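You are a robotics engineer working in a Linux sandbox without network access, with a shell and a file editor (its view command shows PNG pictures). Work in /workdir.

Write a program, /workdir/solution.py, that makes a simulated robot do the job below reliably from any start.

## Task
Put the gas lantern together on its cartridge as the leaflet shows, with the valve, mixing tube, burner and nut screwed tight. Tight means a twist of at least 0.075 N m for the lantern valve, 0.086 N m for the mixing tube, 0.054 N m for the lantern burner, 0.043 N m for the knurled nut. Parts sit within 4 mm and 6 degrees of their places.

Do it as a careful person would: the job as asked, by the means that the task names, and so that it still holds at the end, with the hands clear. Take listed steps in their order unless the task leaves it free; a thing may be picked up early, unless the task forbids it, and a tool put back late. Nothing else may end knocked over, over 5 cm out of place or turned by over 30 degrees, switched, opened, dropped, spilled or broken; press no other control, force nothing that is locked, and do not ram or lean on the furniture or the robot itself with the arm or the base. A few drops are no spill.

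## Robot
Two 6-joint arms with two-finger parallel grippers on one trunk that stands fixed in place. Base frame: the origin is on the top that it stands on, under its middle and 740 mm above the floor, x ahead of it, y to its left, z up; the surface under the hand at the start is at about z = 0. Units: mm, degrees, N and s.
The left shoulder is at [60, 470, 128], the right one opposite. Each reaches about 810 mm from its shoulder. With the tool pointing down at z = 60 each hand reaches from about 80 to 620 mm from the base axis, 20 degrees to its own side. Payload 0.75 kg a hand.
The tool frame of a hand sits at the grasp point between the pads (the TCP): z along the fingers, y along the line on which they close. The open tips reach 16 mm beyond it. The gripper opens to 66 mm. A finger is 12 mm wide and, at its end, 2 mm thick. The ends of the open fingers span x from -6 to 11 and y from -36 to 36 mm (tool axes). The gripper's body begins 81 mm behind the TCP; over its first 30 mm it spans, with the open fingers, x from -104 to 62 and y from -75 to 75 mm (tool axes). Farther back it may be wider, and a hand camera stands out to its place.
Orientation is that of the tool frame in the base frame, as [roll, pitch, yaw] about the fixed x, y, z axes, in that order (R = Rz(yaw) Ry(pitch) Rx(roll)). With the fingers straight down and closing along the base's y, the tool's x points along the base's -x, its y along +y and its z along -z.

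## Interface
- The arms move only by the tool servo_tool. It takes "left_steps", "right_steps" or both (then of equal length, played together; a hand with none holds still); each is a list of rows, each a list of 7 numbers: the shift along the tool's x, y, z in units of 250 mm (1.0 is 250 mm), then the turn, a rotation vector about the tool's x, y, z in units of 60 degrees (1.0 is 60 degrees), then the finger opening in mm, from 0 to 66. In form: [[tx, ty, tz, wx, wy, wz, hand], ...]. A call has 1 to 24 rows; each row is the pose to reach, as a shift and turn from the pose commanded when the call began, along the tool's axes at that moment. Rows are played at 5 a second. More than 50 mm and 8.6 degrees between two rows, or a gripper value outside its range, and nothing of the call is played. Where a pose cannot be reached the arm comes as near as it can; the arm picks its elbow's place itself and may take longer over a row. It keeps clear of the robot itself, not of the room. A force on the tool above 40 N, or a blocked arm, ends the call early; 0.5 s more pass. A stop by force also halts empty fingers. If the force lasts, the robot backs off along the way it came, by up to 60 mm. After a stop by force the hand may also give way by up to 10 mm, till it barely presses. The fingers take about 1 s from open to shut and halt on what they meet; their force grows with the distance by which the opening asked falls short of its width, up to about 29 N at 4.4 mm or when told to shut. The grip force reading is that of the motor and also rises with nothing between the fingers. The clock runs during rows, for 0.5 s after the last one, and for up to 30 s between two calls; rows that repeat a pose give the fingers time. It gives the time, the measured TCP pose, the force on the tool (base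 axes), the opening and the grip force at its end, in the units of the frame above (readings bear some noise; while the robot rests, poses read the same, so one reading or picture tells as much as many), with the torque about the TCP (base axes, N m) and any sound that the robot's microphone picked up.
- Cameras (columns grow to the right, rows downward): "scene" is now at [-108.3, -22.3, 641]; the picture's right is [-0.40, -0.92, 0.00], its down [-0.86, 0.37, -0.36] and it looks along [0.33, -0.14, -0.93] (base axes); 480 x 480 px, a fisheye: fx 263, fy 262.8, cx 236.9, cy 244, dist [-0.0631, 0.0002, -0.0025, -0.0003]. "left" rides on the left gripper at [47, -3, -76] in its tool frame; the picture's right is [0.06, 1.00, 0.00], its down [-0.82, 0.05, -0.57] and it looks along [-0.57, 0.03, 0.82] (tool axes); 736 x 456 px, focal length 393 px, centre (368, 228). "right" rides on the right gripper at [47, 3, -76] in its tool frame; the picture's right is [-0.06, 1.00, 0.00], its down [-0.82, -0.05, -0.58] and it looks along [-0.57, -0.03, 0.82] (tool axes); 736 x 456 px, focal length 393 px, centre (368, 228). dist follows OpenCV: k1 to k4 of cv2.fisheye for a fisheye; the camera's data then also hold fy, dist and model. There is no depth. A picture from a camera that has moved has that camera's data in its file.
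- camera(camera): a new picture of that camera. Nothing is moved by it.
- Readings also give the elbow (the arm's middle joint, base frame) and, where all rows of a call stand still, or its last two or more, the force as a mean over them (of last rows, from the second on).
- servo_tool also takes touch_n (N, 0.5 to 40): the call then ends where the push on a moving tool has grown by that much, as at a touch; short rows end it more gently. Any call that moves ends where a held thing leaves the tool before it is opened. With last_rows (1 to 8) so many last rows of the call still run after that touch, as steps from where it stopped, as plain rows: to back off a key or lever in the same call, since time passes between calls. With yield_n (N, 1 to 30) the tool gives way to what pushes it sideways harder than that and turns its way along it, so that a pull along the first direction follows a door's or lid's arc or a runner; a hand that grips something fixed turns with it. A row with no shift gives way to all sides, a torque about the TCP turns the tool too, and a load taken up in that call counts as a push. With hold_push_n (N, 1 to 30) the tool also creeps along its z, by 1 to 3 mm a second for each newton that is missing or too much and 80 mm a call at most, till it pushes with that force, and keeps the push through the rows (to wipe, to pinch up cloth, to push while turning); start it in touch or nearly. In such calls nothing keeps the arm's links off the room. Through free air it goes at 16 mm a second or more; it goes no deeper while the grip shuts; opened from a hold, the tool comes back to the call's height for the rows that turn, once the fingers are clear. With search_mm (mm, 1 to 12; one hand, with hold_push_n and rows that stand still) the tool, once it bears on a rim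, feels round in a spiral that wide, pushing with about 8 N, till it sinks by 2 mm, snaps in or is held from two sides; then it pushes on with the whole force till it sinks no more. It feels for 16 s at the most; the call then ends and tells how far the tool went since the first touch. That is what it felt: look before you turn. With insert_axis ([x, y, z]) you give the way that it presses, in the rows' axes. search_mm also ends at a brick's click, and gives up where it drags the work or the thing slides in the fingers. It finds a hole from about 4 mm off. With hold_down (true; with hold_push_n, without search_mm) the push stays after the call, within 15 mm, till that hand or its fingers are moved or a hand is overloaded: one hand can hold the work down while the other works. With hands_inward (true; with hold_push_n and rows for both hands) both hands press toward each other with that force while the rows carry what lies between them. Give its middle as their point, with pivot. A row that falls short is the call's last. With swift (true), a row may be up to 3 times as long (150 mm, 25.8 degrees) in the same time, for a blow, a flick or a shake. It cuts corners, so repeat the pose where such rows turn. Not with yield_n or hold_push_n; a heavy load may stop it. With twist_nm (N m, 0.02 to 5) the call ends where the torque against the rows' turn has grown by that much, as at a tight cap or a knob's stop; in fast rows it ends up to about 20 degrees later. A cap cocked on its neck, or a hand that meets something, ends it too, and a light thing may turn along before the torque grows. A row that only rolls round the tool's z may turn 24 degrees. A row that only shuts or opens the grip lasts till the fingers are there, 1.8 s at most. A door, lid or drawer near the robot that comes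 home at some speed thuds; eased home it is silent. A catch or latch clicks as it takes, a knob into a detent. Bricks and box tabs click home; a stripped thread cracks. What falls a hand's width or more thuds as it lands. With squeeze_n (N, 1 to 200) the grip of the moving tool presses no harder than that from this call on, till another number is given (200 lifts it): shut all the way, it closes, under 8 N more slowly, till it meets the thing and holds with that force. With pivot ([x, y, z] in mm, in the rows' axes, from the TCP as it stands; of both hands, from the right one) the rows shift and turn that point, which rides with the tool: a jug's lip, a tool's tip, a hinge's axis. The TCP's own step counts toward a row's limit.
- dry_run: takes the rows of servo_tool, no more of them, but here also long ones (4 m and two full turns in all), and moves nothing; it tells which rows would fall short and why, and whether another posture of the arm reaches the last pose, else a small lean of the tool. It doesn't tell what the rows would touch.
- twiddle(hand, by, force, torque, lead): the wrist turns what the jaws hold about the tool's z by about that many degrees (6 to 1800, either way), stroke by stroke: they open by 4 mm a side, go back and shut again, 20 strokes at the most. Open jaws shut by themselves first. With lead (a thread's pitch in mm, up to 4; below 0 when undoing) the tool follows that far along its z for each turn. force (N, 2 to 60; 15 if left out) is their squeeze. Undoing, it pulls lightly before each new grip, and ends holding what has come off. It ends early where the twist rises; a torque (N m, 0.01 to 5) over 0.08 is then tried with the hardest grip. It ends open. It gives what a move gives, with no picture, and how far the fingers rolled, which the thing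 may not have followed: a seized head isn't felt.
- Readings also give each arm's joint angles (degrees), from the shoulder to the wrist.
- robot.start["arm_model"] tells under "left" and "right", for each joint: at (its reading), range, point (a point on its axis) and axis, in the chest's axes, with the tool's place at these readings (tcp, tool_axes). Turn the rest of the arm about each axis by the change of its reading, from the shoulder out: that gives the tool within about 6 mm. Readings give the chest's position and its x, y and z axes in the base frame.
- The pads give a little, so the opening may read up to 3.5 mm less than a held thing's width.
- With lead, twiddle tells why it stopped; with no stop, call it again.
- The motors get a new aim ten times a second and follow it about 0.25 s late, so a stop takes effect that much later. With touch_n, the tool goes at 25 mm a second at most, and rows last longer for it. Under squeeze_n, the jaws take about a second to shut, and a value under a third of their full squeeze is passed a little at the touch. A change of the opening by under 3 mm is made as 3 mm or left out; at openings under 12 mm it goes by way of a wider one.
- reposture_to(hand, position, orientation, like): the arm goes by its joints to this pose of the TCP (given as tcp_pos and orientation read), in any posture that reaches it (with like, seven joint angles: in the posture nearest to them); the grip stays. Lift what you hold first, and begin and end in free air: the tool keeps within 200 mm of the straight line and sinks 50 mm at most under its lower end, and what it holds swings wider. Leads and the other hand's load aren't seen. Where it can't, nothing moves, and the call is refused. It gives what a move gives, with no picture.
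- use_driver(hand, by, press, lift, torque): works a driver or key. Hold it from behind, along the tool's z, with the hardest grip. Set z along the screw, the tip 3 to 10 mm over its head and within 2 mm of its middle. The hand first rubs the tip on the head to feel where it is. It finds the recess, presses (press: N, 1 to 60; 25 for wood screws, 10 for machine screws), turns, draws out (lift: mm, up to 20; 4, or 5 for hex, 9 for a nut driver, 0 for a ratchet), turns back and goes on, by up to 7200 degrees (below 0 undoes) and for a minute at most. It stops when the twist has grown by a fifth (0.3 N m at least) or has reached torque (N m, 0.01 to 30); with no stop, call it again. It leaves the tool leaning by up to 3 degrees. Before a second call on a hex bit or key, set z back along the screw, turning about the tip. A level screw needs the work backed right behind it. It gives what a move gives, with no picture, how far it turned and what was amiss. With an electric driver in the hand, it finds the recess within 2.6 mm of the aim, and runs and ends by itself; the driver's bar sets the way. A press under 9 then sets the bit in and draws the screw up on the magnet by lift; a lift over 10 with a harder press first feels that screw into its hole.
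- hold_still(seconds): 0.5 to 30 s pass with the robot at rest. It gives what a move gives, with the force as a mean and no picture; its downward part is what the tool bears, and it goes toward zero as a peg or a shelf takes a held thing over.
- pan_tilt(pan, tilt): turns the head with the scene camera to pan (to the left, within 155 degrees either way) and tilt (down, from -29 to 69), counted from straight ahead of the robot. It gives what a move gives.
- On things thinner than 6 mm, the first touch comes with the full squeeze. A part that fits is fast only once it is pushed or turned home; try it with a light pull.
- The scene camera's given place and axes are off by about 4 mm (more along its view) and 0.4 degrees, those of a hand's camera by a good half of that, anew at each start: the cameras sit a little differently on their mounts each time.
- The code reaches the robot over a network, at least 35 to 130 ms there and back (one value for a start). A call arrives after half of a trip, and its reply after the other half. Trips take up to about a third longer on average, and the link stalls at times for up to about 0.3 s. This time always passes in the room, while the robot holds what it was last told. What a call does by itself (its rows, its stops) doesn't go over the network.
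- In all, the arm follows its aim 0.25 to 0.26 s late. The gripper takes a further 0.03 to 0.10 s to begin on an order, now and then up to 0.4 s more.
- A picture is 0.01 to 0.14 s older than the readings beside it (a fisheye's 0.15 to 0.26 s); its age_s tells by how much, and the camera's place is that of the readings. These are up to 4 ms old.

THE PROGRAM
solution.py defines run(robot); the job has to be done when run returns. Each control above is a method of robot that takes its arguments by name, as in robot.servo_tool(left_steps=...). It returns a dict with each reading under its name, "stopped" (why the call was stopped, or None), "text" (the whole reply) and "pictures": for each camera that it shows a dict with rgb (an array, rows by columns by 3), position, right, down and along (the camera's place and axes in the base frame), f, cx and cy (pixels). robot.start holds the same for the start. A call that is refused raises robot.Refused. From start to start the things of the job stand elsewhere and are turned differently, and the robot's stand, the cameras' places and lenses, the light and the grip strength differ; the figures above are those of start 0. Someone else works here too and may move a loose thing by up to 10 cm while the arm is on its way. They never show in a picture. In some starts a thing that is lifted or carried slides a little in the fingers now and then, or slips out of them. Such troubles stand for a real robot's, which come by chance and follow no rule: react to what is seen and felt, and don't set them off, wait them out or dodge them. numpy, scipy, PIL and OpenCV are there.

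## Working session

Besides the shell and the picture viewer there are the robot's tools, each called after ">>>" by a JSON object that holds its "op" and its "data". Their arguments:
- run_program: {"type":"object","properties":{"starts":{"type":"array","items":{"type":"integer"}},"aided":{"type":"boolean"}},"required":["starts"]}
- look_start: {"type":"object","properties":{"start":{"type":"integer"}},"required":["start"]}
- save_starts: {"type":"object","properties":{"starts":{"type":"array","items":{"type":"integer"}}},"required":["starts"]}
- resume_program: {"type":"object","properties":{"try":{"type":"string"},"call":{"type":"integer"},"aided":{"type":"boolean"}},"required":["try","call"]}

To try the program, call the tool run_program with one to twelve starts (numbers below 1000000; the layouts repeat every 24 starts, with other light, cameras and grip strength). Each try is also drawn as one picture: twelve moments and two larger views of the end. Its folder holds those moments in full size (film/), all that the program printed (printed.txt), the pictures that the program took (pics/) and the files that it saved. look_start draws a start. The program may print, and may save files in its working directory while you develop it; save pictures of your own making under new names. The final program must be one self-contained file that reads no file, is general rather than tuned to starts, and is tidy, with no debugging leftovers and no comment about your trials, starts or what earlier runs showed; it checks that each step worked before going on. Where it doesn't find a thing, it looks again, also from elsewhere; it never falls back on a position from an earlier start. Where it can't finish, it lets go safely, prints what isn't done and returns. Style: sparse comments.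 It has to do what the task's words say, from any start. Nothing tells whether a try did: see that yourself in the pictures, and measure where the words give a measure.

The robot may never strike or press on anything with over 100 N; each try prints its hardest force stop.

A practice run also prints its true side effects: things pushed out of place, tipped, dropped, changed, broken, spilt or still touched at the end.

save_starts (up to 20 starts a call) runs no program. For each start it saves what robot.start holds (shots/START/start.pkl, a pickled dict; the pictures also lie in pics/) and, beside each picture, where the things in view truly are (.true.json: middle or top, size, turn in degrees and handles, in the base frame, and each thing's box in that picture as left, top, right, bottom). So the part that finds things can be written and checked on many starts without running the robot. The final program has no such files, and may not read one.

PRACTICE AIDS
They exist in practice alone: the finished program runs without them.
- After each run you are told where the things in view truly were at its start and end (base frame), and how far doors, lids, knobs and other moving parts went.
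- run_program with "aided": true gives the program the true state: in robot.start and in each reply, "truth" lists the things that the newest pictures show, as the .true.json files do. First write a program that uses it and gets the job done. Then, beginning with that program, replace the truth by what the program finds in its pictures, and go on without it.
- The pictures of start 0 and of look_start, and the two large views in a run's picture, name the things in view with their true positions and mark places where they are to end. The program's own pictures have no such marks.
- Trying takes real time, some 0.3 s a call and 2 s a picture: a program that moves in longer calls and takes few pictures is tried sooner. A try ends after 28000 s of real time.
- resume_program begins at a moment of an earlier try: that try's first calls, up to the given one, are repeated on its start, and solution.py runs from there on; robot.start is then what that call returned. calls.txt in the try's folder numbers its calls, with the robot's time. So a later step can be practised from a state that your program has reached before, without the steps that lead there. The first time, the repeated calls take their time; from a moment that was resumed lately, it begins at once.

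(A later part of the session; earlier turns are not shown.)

>>> {"op": "run_program", "data": {"starts": [168,169,170,171,172,173,174,175,176,177,178,179]}}

```text
start 168: the program ran to its end; ended at 1586 s after 800 calls; force stops 0; side effects: none; picture: runs/067_start168/film.png
truly, at the start (base frame, mm): globe seat middle [1.0, 225.0, 8.0], turned -90.0 degrees; mesh mantle middle [272.0, 276.0, 15.0], turned -87.0 degrees; wire guard middle [267.0, -214.0, 36.0], turned -82.0 degrees; glass globe middle [265.0, -318.0, 50.0], turned -88.0 degrees; heat shield middle [125.0, -134.0, 7.0], turned -90.0 degrees; lantern hood middle [150.0, -314.0, 13.0], turned -77.0 degrees; lantern valve middle [93.0, 201.0, 22.0], turned -87.0 degrees; mixing tube middle [265.0, 188.0, 28.0], turned -87.0 degrees; lantern burner middle [356.0, 257.0, 47.0], turned -89.0 degrees; knurled nut middle [13.0, -180.0, 10.0], turned -110.0 degrees; lantern leaflet middle [433.0, -369.0, 133.0], turned -89.0 degrees; gas cartridge middle [178.0, 0.0, 48.0], turned -90.0 degrees; jet holder middle [169.0, 204.0, 6.0], turned -77.0 degrees
truly, at the end (base frame, mm): globe seat middle [172.0, -2.0, 124.0], turned -66.0 degrees; mesh mantle middle [172.0, -1.0, 199.0], turned -123.0 degrees; wire guard middle [172.0, -1.0, 155.0], turned -21.0 degrees; glass globe middle [171.0, -2.0, 169.0], turned -50.0 degrees; heat shield middle [171.0, -1.0, 226.0], turned -94.0 degrees; lantern hood middle [172.0, -1.0, 237.0], turned -136.0 degrees; mixing tube middle [172.0, -1.0, 147.0], turned -126.0 degrees; lantern burner middle [172.0, -1.0, 212.0], turned -139.0 degrees; knurled nut middle [172.0, -1.0, 259.0], turned -148.0 degrees; lantern leaflet middle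 [433.0, -369.0, 133.0], turned -89.0 degrees; jet holder middle [169.0, 204.0, 6.0], turned -77.0 degrees
burner: it does not go on
The lantern is put together.

start 169: the program ran to its end; ended at 1532 s after 731 calls; force stops 0; side effects: none; picture: runs/067_start169/film.png
truly, at the start (base frame, mm): globe seat middle [85.0, 311.0, 8.0], turned -91.0 degrees; mesh mantle middle [234.0, 211.0, 15.0], turned -96.0 degrees; wire guard middle [264.0, -137.0, 36.0], turned -88.0 degrees; glass globe middle [211.0, -285.0, 50.0], turned -59.0 degrees; heat shield middle [121.0, -165.0, 7.0], turned -87.0 degrees; lantern hood middle [5.0, -291.0, 13.0], turned -85.0 degrees; lantern valve middle [87.0, 164.0, 22.0], turned -79.0 degrees; mixing tube middle [278.0, 149.0, 28.0], turned -63.0 degrees; lantern burner middle [385.0, 172.0, 47.0], turned -90.0 degrees; knurled nut middle [0.0, -161.0, 10.0], turned -101.0 degrees; lantern leaflet middle [452.0, -228.0, 133.0], turned -80.0 degrees; gas cartridge middle [178.0, 0.0, 48.0], turned -90.0 degrees; jet holder middle [165.0, 122.0, 6.0], turned -96.0 degrees
truly, at the end (base frame, mm): globe seat middle [168.0, 5.0, 124.0], turned -69.0 degrees; wire guard middle [167.0, 7.0, 155.0], turned -49.0 degrees; glass globe middle [167.0, 6.0, 169.0], turned -34.0 degrees; lantern hood middle [167.0, 5.0, 237.0], turned 173.0 degrees; knurled nut middle [167.0, 5.0, 259.0], turned -134.0 degrees; lantern leaflet middle [452.0, -228.0, 133.0], turned -80.0 degrees; jet holder middle [166.0, 123.0, 6.0], turned -96.0 degrees
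The lantern is put together.

start 170: the program ran to its end; ended at 1483 s after 715 calls; force stops 0; side effects: none; picture: runs/067_start170/film.png
truly, at the start (base frame, mm): globe seat middle [12.0, 214.0, 8.0], turned -75.0 degrees; mesh mantle middle [102.0, 313.0, 15.0], turned -57.0 degrees; wire guard middle [241.0, -128.0, 36.0], turned -112.0 degrees; glass globe middle [251.0, -295.0, 50.0], turned -66.0 degrees; heat shield middle [129.0, -80.0, 7.0], turned -103.0 degrees; lantern hood middle [87.0, -234.0, 13.0], turned -61.0 degrees; lantern valve middle [-13.0, 113.0, 22.0], turned -70.0 degrees; mixing tube middle [265.0, 229.0, 28.0], turned -63.0 degrees; lantern burner middle [237.0, 337.0, 47.0], turned -77.0 degrees; knurled nut middle [22.0, -134.0, 10.0], turned -103.0 degrees; jet holder middle [190.0, 199.0, 6.0], turned -101.0 degrees; gas cartridge middle [178.0, 50.0, 48.0], turned -90.0 degrees; lantern leaflet middle [462.0, -256.0, 133.0], turned -102.0 degrees
truly, at the end (base frame, mm): globe seat middle [177.0, 47.0, 124.0], turned -72.0 degrees; wire guard middle [177.0, 46.0, 155.0], turned -113.0 degrees; glass globe middle [178.0, 48.0, 169.0], turned -30.0 degrees; lantern hood middle [177.0, 46.0, 237.0], turned -86.0 degrees; mixing tube middle [177.0, 47.0, 147.0], turned -153.0 degrees; knurled nut middle [177.0, 47.0, 259.0], turned -124.0 degrees; lantern leaflet middle [462.0, -256.0, 133.0], turned -102.0 degrees; jet holder middle [190.0, 201.0, 6.0], turned -101.0 degrees
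The lantern is put together.

start 171: the program ran to its end; ended at 1479 s after 695 calls; force stops 0; side effects: none; picture: runs/067_start171/film.png
truly, at the start (base frame, mm): globe seat middle [43.0, 201.0, 8.0], turned -80.0 degrees; mesh mantle middle [269.0, 276.0, 15.0], turned -106.0 degrees; wire guard middle [345.0, -49.0, 36.0], turned -95.0 degrees; glass globe middle [268.0, -275.0, 50.0], turned -97.0 degrees; heat shield middle [118.0, -129.0, 7.0], turned -81.0 degrees; lantern hood middle [126.0, -314.0, 13.0], turned -120.0 degrees; lantern valve middle [54.0, 93.0, 22.0], turned -69.0 degrees; mixing tube middle [326.0, 98.0, 28.0], turned -62.0 degrees; lantern burner middle [368.0, 217.0, 47.0], turned -88.0 degrees; knurled nut middle [22.0, -94.0, 10.0], turned -126.0 degrees; gas cartridge middle [178.0, 0.0, 48.0], turned -90.0 degrees; lantern leaflet middle [442.0, -330.0, 133.0], turned -90.0 degrees; jet holder middle [140.0, 128.0, 6.0], turned -124.0 degrees
truly, at the end (base frame, mm): globe seat middle [169.0, 0.0, 124.0], turned -80.0 degrees; mesh mantle middle [168.0, 0.0, 199.0], turned -151.0 degrees; wire guard middle [168.0, -1.0, 155.0], turned -121.0 degrees; glass globe middle [168.0, 1.0, 169.0], turned -69.0 degrees; lantern hood middle [169.0, 1.0, 237.0], turned 140.0 degrees; mixing tube middle [168.0, 1.0, 147.0], turned -109.0 degrees; lantern burner middle [168.0, 1.0, 212.0], turned -136.0 degrees; knurled nut middle [168.0, 1.0, 259.0], turned -167.0 degrees; lantern leaflet middle [442.0, -330.0, 133.0], turned -90.0 degrees; jet holder middle [140.0, 129.0, 6.0], turned -124.0 degrees
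valve: stopped in row 6 (right hand): the held thing left the tool; the commanded pose is now the measured one
The lantern is put together.

start 172: the program ran to its end; ended at 1541 s after 743 calls; force stops 0; side effects: none; picture: runs/067_start172/film.png
truly, at the start (base frame, mm): gas jet middle [262.0, 135.0, 15.0], turned -119.0 degrees; globe seat middle [64.0, 293.0, 8.0], turned -101.0 degrees; mesh mantle middle [145.0, 159.0, 15.0], turned -74.0 degrees; wire guard middle [242.0, -176.0, 36.0], turned -63.0 degrees; glass globe middle [197.0, -341.0, 50.0], turned -98.0 degrees; heat shield middle [138.0, -139.0, 7.0], turned -88.0 degrees; lantern hood middle [100.0, -290.0, 13.0], turned -90.0 degrees; lantern valve middle [-10.0, 95.0, 22.0], turned -58.0 degrees; mixing tube middle [340.0, 75.0, 28.0], turned -73.0 degrees; lantern burner middle [324.0, 174.0, 47.0], turned -69.0 degrees; knurled nut middle [60.0, -120.0, 10.0], turned -115.0 degrees; gas cartridge middle [178.0, 0.0, 48.0], turned -90.0 degrees; jet holder middle [262.0, 135.0, 6.0], turned -119.0 degrees; lantern leaflet middle [463.0, -200.0, 133.0], turned -96.0 degrees
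truly, at the end (base frame, mm): globe seat middle [168.0, 8.0, 124.0], turned -88.0 degrees; wire guard middle [168.0, 9.0, 155.0], turned -54.0 degrees; glass globe middle [167.0, 8.0, 169.0], turned -139.0 degrees; lantern hood middle [167.0, 8.0, 237.0], turned -165.0 degrees; knurled nut middle [167.0, 8.0, 259.0], turned -139.0 degrees; lantern leaflet middle [463.0, -200.0, 133.0], turned -96.0 degrees; jet holder middle [262.0, 135.0, 6.0], turned -119.0 degrees
The lantern is put together.

start 173: the program ran to its end; ended at 1446 s after 704 calls; force stops 0; side effects: none; picture: runs/067_start173/film.png
truly, at the start (base frame, mm): globe seat middle [82.0, 300.0, 8.0], turned -119.0 degrees; mesh mantle middle [266.0, 235.0, 15.0], turned -106.0 degrees; wire guard middle [339.0, -54.0, 36.0], turned -78.0 degrees; glass globe middle [293.0, -321.0, 50.0], turned -91.0 degrees; heat shield middle [198.0, -135.0, 7.0], turned -58.0 degrees; lantern hood middle [63.0, -281.0, 13.0], turned -106.0 degrees; lantern valve middle [75.0, 143.0, 22.0], turned -70.0 degrees; mixing tube middle [350.0, 43.0, 28.0], turned -98.0 degrees; lantern burner middle [380.0, 151.0, 47.0], turned -103.0 degrees; knurled nut middle [48.0, -114.0, 10.0], turned -75.0 degrees; lantern leaflet middle [500.0, -277.0, 133.0], turned -91.0 degrees; gas cartridge middle [178.0, 0.0, 48.0], turned -90.0 degrees; jet holder middle [164.0, 181.0, 6.0], turned -117.0 degrees
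truly, at the end (base frame, mm): globe seat middle [171.0, 2.0, 124.0], turned -107.0 degrees; wire guard middle [170.0, 2.0, 155.0], turned -97.0 degrees; glass globe middle [171.0, 2.0, 169.0], turned -46.0 degrees; lantern hood middle [171.0, 2.0, 237.0], turned 164.0 degrees; knurled nut middle [171.0, 2.0, 259.0], turned -84.0 degrees; lantern leaflet middle [500.0, -277.0, 133.0], turned -91.0 degrees; jet holder middle [164.0, 181.0, 6.0], turned -117.0 degrees
The lantern is put together.

start 174: the program ran to its end; ended at 1388 s after 672 calls; force stops 0; side effects: none; picture: runs/067_start174/film.png
truly, at the start (base frame, mm): globe seat middle [62.0, 292.0, 8.0], turned -96.0 degrees; mesh mantle middle [42.0, 174.0, 15.0], turned -84.0 degrees; wire guard middle [332.0, -91.0, 36.0], turned -115.0 degrees; glass globe middle [286.0, -293.0, 50.0], turned -65.0 degrees; heat shield middle [155.0, -189.0, 7.0], turned -82.0 degrees; lantern hood middle [-6.0, -268.0, 13.0], turned -89.0 degrees; lantern valve middle [51.0, 110.0, 22.0], turned -123.0 degrees; mixing tube middle [259.0, 138.0, 28.0], turned -103.0 degrees; lantern burner middle [330.0, 169.0, 47.0], turned -88.0 degrees; knurled nut middle [17.0, -101.0, 10.0], turned -70.0 degrees; gas cartridge middle [178.0, 0.0, 48.0], turned -90.0 degrees; lantern leaflet middle [504.0, -331.0, 133.0], turned -92.0 degrees; jet holder middle [169.0, 131.0, 6.0], turned -98.0 degrees
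truly, at the end (base frame, mm): globe seat middle [174.0, 5.0, 124.0], turned -95.0 degrees; wire guard middle [174.0, 4.0, 155.0], turned -132.0 degrees; glass globe middle [175.0, 5.0, 169.0], turned -26.0 degrees; lantern hood middle [174.0, 5.0, 237.0], turned -120.0 degrees; knurled nut middle [174.0, 5.0, 259.0], turned -59.0 degrees; lantern leaflet middle [504.0, -331.0, 133.0], turned -92.0 degrees; jet holder middle [169.0, 131.0, 6.0], turned -98.0 degrees
The lantern is put together.

start 175: the program ran to its end; ended at 1458 s after 699 calls; force stops 0; side effects: none; picture: runs/067_start175/film.png
truly, at the start (base frame, mm): globe seat middle [58.0, 208.0, 8.0], turned -83.0 degrees; mesh mantle middle [247.0, 329.0, 15.0], turned -110.0 degrees; wire guard middle [231.0, -132.0, 36.0], turned -89.0 degrees; glass globe middle [229.0, -270.0, 50.0], turned -100.0 degrees; heat shield middle [97.0, -104.0, 7.0], turned -84.0 degrees; lantern hood middle [23.0, -223.0, 13.0], turned -102.0 degrees; lantern valve middle [-10.0, 100.0, 22.0], turned -97.0 degrees; mixing tube middle [227.0, 185.0, 28.0], turned -79.0 degrees; lantern burner middle [379.0, 211.0, 47.0], turned -108.0 degrees; knurled nut middle [30.0, -130.0, 10.0], turned -104.0 degrees; lantern leaflet middle [424.0, -235.0, 133.0], turned -90.0 degrees; gas cartridge middle [178.0, 50.0, 48.0], turned -90.0 degrees; jet holder middle [158.0, 261.0, 6.0], turned -90.0 degrees
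truly, at the end (base frame, mm): globe seat middle [175.0, 49.0, 124.0], turned -77.0 degrees; wire guard middle [176.0, 48.0, 155.0], turned -37.0 degrees; glass globe middle [175.0, 49.0, 169.0], turned -73.0 degrees; lantern hood middle [175.0, 49.0, 237.0], turned -122.0 degrees; mixing tube middle [175.0, 49.0, 147.0], turned -115.0 degrees; knurled nut middle [175.0, 49.0, 259.0], turned -123.0 degrees; jet holder middle [158.0, 263.0, 6.0], turned -90.0 degrees; lantern leaflet middle [424.0, -235.0, 133.0], turned -90.0 degrees
shield: it is not where it was
The lantern is put together.

start 176: the program ran to its end; ended at 1420 s after 689 calls; force stops 0; side effects: none; picture: runs/067_start176/film.png
truly, at the start (base frame, mm): globe seat middle [38.0, 202.0, 8.0], turned -107.0 degrees; mesh mantle middle [64.0, 327.0, 15.0], turned -78.0 degrees; wire guard middle [265.0, -151.0, 36.0], turned -96.0 degrees; glass globe middle [266.0, -261.0, 50.0], turned -98.0 degrees; heat shield middle [150.0, -124.0, 7.0], turned -68.0 degrees; lantern hood middle [137.0, -272.0, 13.0], turned -54.0 degrees; lantern valve middle [9.0, 113.0, 22.0], turned -92.0 degrees; mixing tube middle [256.0, 216.0, 28.0], turned -123.0 degrees; lantern burner middle [284.0, 328.0, 47.0], turned -109.0 degrees; knurled nut middle [26.0, -160.0, 10.0], turned -88.0 degrees; lantern leaflet middle [454.0, -241.0, 133.0], turned -100.0 degrees; gas cartridge middle [178.0, 50.0, 48.0], turned -90.0 degrees; jet holder middle [165.0, 219.0, 6.0], turned -116.0 degrees
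truly, at the end (base frame, mm): globe seat middle [173.0, 48.0, 124.0], turned -88.0 degrees; wire guard middle [173.0, 49.0, 155.0], turned -116.0 degrees; glass globe middle [173.0, 49.0, 169.0], turned -66.0 degrees; lantern hood middle [172.0, 49.0, 237.0], turned -44.0 degrees; knurled nut middle [172.0, 48.0, 259.0], turned -51.0 degrees; lantern leaflet middle [454.0, -241.0, 133.0], turned -100.0 degrees; jet holder middle [165.0, 219.0, 6.0], turned -116.0 degrees
The lantern is put together.

start 177: the program ran to its end; ended at 1564 s after 748 calls; force stops 0; side effects: none; picture: runs/067_start177/film.png
truly, at the start (base frame, mm): globe seat middle [12.0, 289.0, 8.0], turned -102.0 degrees; mesh mantle middle [175.0, 280.0, 15.0], turned -113.0 degrees; wire guard middle [287.0, -207.0, 36.0], turned -75.0 degrees; glass globe middle [209.0, -350.0, 50.0], turned -111.0 degrees; heat shield middle [132.0, -132.0, 7.0], turned -63.0 degrees; lantern hood middle [66.0, -299.0, 13.0], turned -118.0 degrees; lantern valve middle [17.0, 85.0, 22.0], turned -62.0 degrees; mixing tube middle [249.0, 139.0, 28.0], turned -107.0 degrees; lantern burner middle [301.0, 293.0, 47.0], turned -76.0 degrees; knurled nut middle [24.0, -129.0, 10.0], turned -78.0 degrees; lantern leaflet middle [457.0, -283.0, 133.0], turned -89.0 degrees; gas cartridge middle [178.0, 0.0, 48.0], turned -90.0 degrees; jet holder middle [195.0, 213.0, 6.0], turned -113.0 degrees
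truly, at the end (base frame, mm): globe seat middle [170.0, 5.0, 124.0], turned -83.0 degrees; wire guard middle [171.0, 5.0, 155.0], turned -86.0 degrees; glass globe middle [171.0, 5.0, 169.0], turned -1.0 degrees; lantern hood middle [171.0, 4.0, 237.0], turned -25.0 degrees; mixing tube middle [170.0, 5.0, 147.0], turned -146.0 degrees; knurled nut middle [170.0, 5.0, 259.0], turned -112.0 degrees; lantern leaflet middle [457.0, -283.0, 133.0], turned -89.0 degrees; jet holder middle [194.0, 215.0, 6.0], turned -113.0 degrees
mantle: stopped in row 8 (left hand): the held thing left the tool; the commanded pose is now the measured one
The lantern is put together.

start 178: the program ran to its end; ended at 1545 s after 738 calls; force stops 0; side effects: none; picture: runs/067_start178/film.png
truly, at the start (base frame, mm): globe seat middle [290.0, -355.0, 8.0], turned 128.0 degrees; mesh mantle middle [191.0, -416.0, 15.0], turned 66.0 degrees; wire guard middle [63.0, 116.0, 36.0], turned 81.0 degrees; glass globe middle [-5.0, 229.0, 50.0], turned 97.0 degrees; heat shield middle [217.0, 22.0, 7.0], turned 86.0 degrees; lantern hood middle [225.0, 190.0, 13.0], turned 122.0 degrees; lantern valve middle [232.0, -250.0, 22.0], turned 66.0 degrees; mixing tube middle [21.0, -286.0, 28.0], turned 104.0 degrees; lantern burner middle [-33.0, -268.0, 47.0], turned 114.0 degrees; knurled nut middle [322.0, -10.0, 10.0], turned 53.0 degrees; gas cartridge middle [122.0, -100.0, 48.0], turned 90.0 degrees; jet holder middle [27.0, -228.0, 6.0], turned 78.0 degrees
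truly, at the end (base frame, mm): globe seat middle [127.0, -98.0, 124.0], turned 174.0 degrees; wire guard middle [127.0, -100.0, 155.0], turned 125.0 degrees; glass globe middle [127.0, -98.0, 169.0], turned 63.0 degrees; lantern hood middle [126.0, -98.0, 237.0], turned 80.0 degrees; lantern burner middle [127.0, -98.0, 212.0], turned 124.0 degrees; knurled nut middle [127.0, -98.0, 259.0], turned 65.0 degrees; jet holder middle [27.0, -228.0, 6.0], turned 78.0 degrees; gas cartridge middle [118.0, -97.0, 48.0], turned 84.0 degrees
The lantern is put together.

start 179: the program ran to its end; ended at 1476 s after 705 calls; force stops 0; side effects: none; picture: runs/067_start179/film.png
truly, at the start (base frame, mm): globe seat middle [92.0, 274.0, 8.0], turned -82.0 degrees; mesh mantle middle [180.0, 257.0, 15.0], turned -84.0 degrees; wire guard middle [253.0, -174.0, 36.0], turned -113.0 degrees; glass globe middle [233.0, -283.0, 50.0], turned -125.0 degrees; heat shield middle [142.0, -128.0, 7.0], turned -78.0 degrees; lantern hood middle [51.0, -299.0, 13.0], turned -107.0 degrees; lantern valve middle [41.0, 183.0, 22.0], turned -74.0 degrees; mixing tube middle [365.0, 68.0, 28.0], turned -62.0 degrees; lantern burner middle [201.0, 328.0, 47.0], turned -75.0 degrees; knurled nut middle [14.0, -129.0, 10.0], turned -113.0 degrees; gas cartridge middle [178.0, 0.0, 48.0], turned -90.0 degrees; jet holder middle [201.0, 193.0, 6.0], turned -111.0 degrees; lantern leaflet middle [457.0, -321.0, 133.0], turned -96.0 degrees
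truly, at the end (base frame, mm): globe seat middle [172.0, 1.0, 124.0], turned -28.0 degrees; wire guard middle [172.0, 0.0, 155.0], turned -110.0 degrees; glass globe middle [172.0, 0.0, 169.0], turned -97.0 degrees; lantern hood middle [172.0, 1.0, 237.0], turned 13.0 degrees; knurled nut middle [172.0, 1.0, 259.0], turned -134.0 degrees; lantern leaflet middle [457.0, -321.0, 133.0], turned -96.0 degrees; jet holder middle [201.0, 193.0, 6.0], turned -111.0 degrees
The lantern is put together.
```

View /workdir/runs/067_start178/film.png

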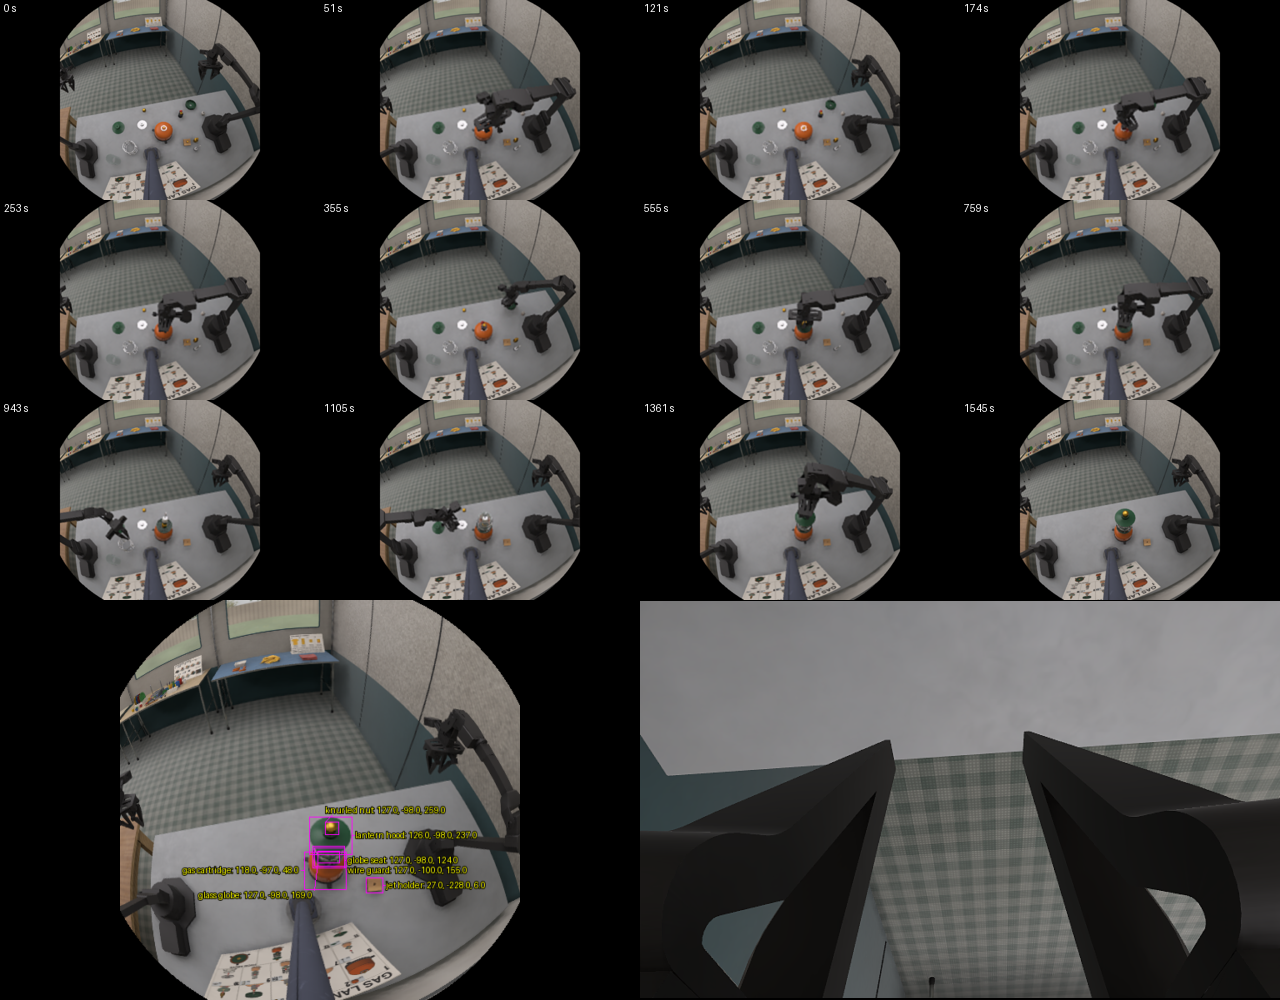

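View /workdir/runs/067_start168/film.png

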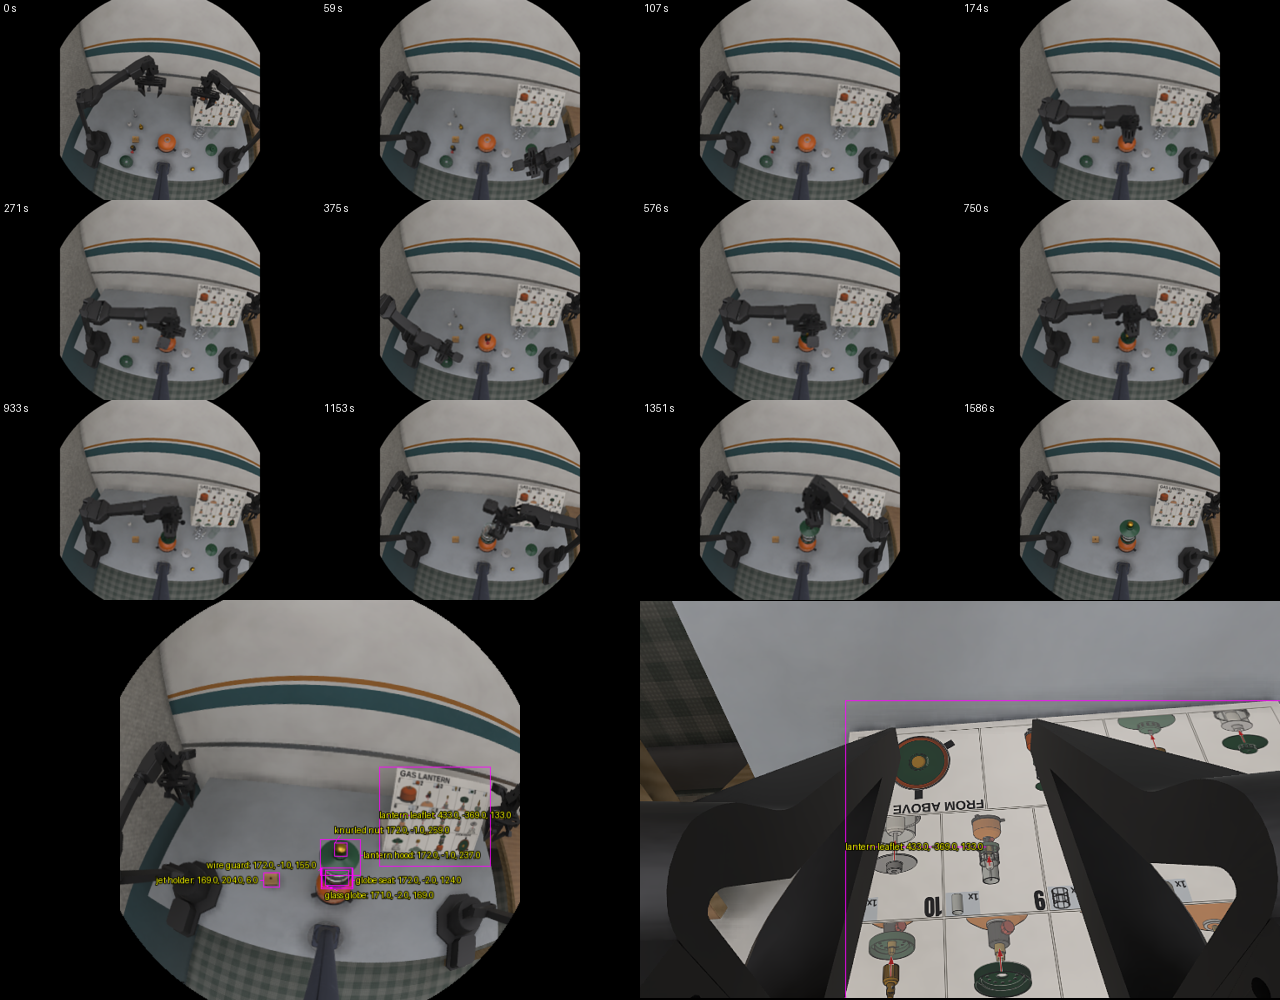

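```bash
cd /workdir; ls runs/067_start178 runs/067_start178/film; cat runs/067_start178/printed.txt; cat dev/turns2.py
```

```text
runs/067_start178:
calls.txt
film
film.png
pics
printed.txt
solution.py

runs/067_start178/film:
00_0s.png
01_51s.png
02_121s.png
03_174s.png
04_253s.png
05_355s.png
06_555s.png
07_759s.png
08_943s.png
09_1105s.png
10_1361s.png
11_1545s.png
The lantern is put together.
import re,sys,glob
for d in sorted(glob.glob('/workdir/runs/04[7]_*')+glob.glob('/workdir/runs/052_*')+[x for a in sys.argv[1:] for x in glob.glob('/workdir/runs/%s_*'%a)]):
    out=[];seq=[];turned=None
    for l in open(d+'/log.txt'):
        m=re.search(r'turned ([\d.]+) of ([\d.]+) (\w+)',l)
        if m: turned=float(m[1]); res=m[3]; continue
        m=re.search(r'(now at|inspect).*?T\(.*? y(-?[\d.]+) t\d+ @(\d+)\) T\(.*? y(-?[\d.]+) ',l)
        if m and turned is not None:
            seq.append((turned,float(m[2]),float(m[4]),int(m[3])==int(l[1:l.index(']')]))); turned=None
        m=re.search(r'CHECKPOINT (valve|tube|burner|nut)$',l.strip())
        if m and seq:
            lags=[((b[1]-b[2]-a[1]+a[2]+(b[0]-a[0])*360)+180)%360-180 for a,b in zip(seq,seq[1:])]
            out.append('%s %.2f(%.2f) %s'%(m[1][0],seq[-1][0],seq[-1][0]-sum(lags)/360,' '.join('%d'%x for x in lags if abs(x)>7)+('' if all(s[3] for s in seq) else '?')));seq=[]
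    print(d.split('/')[-1],' | '.join(out))
```

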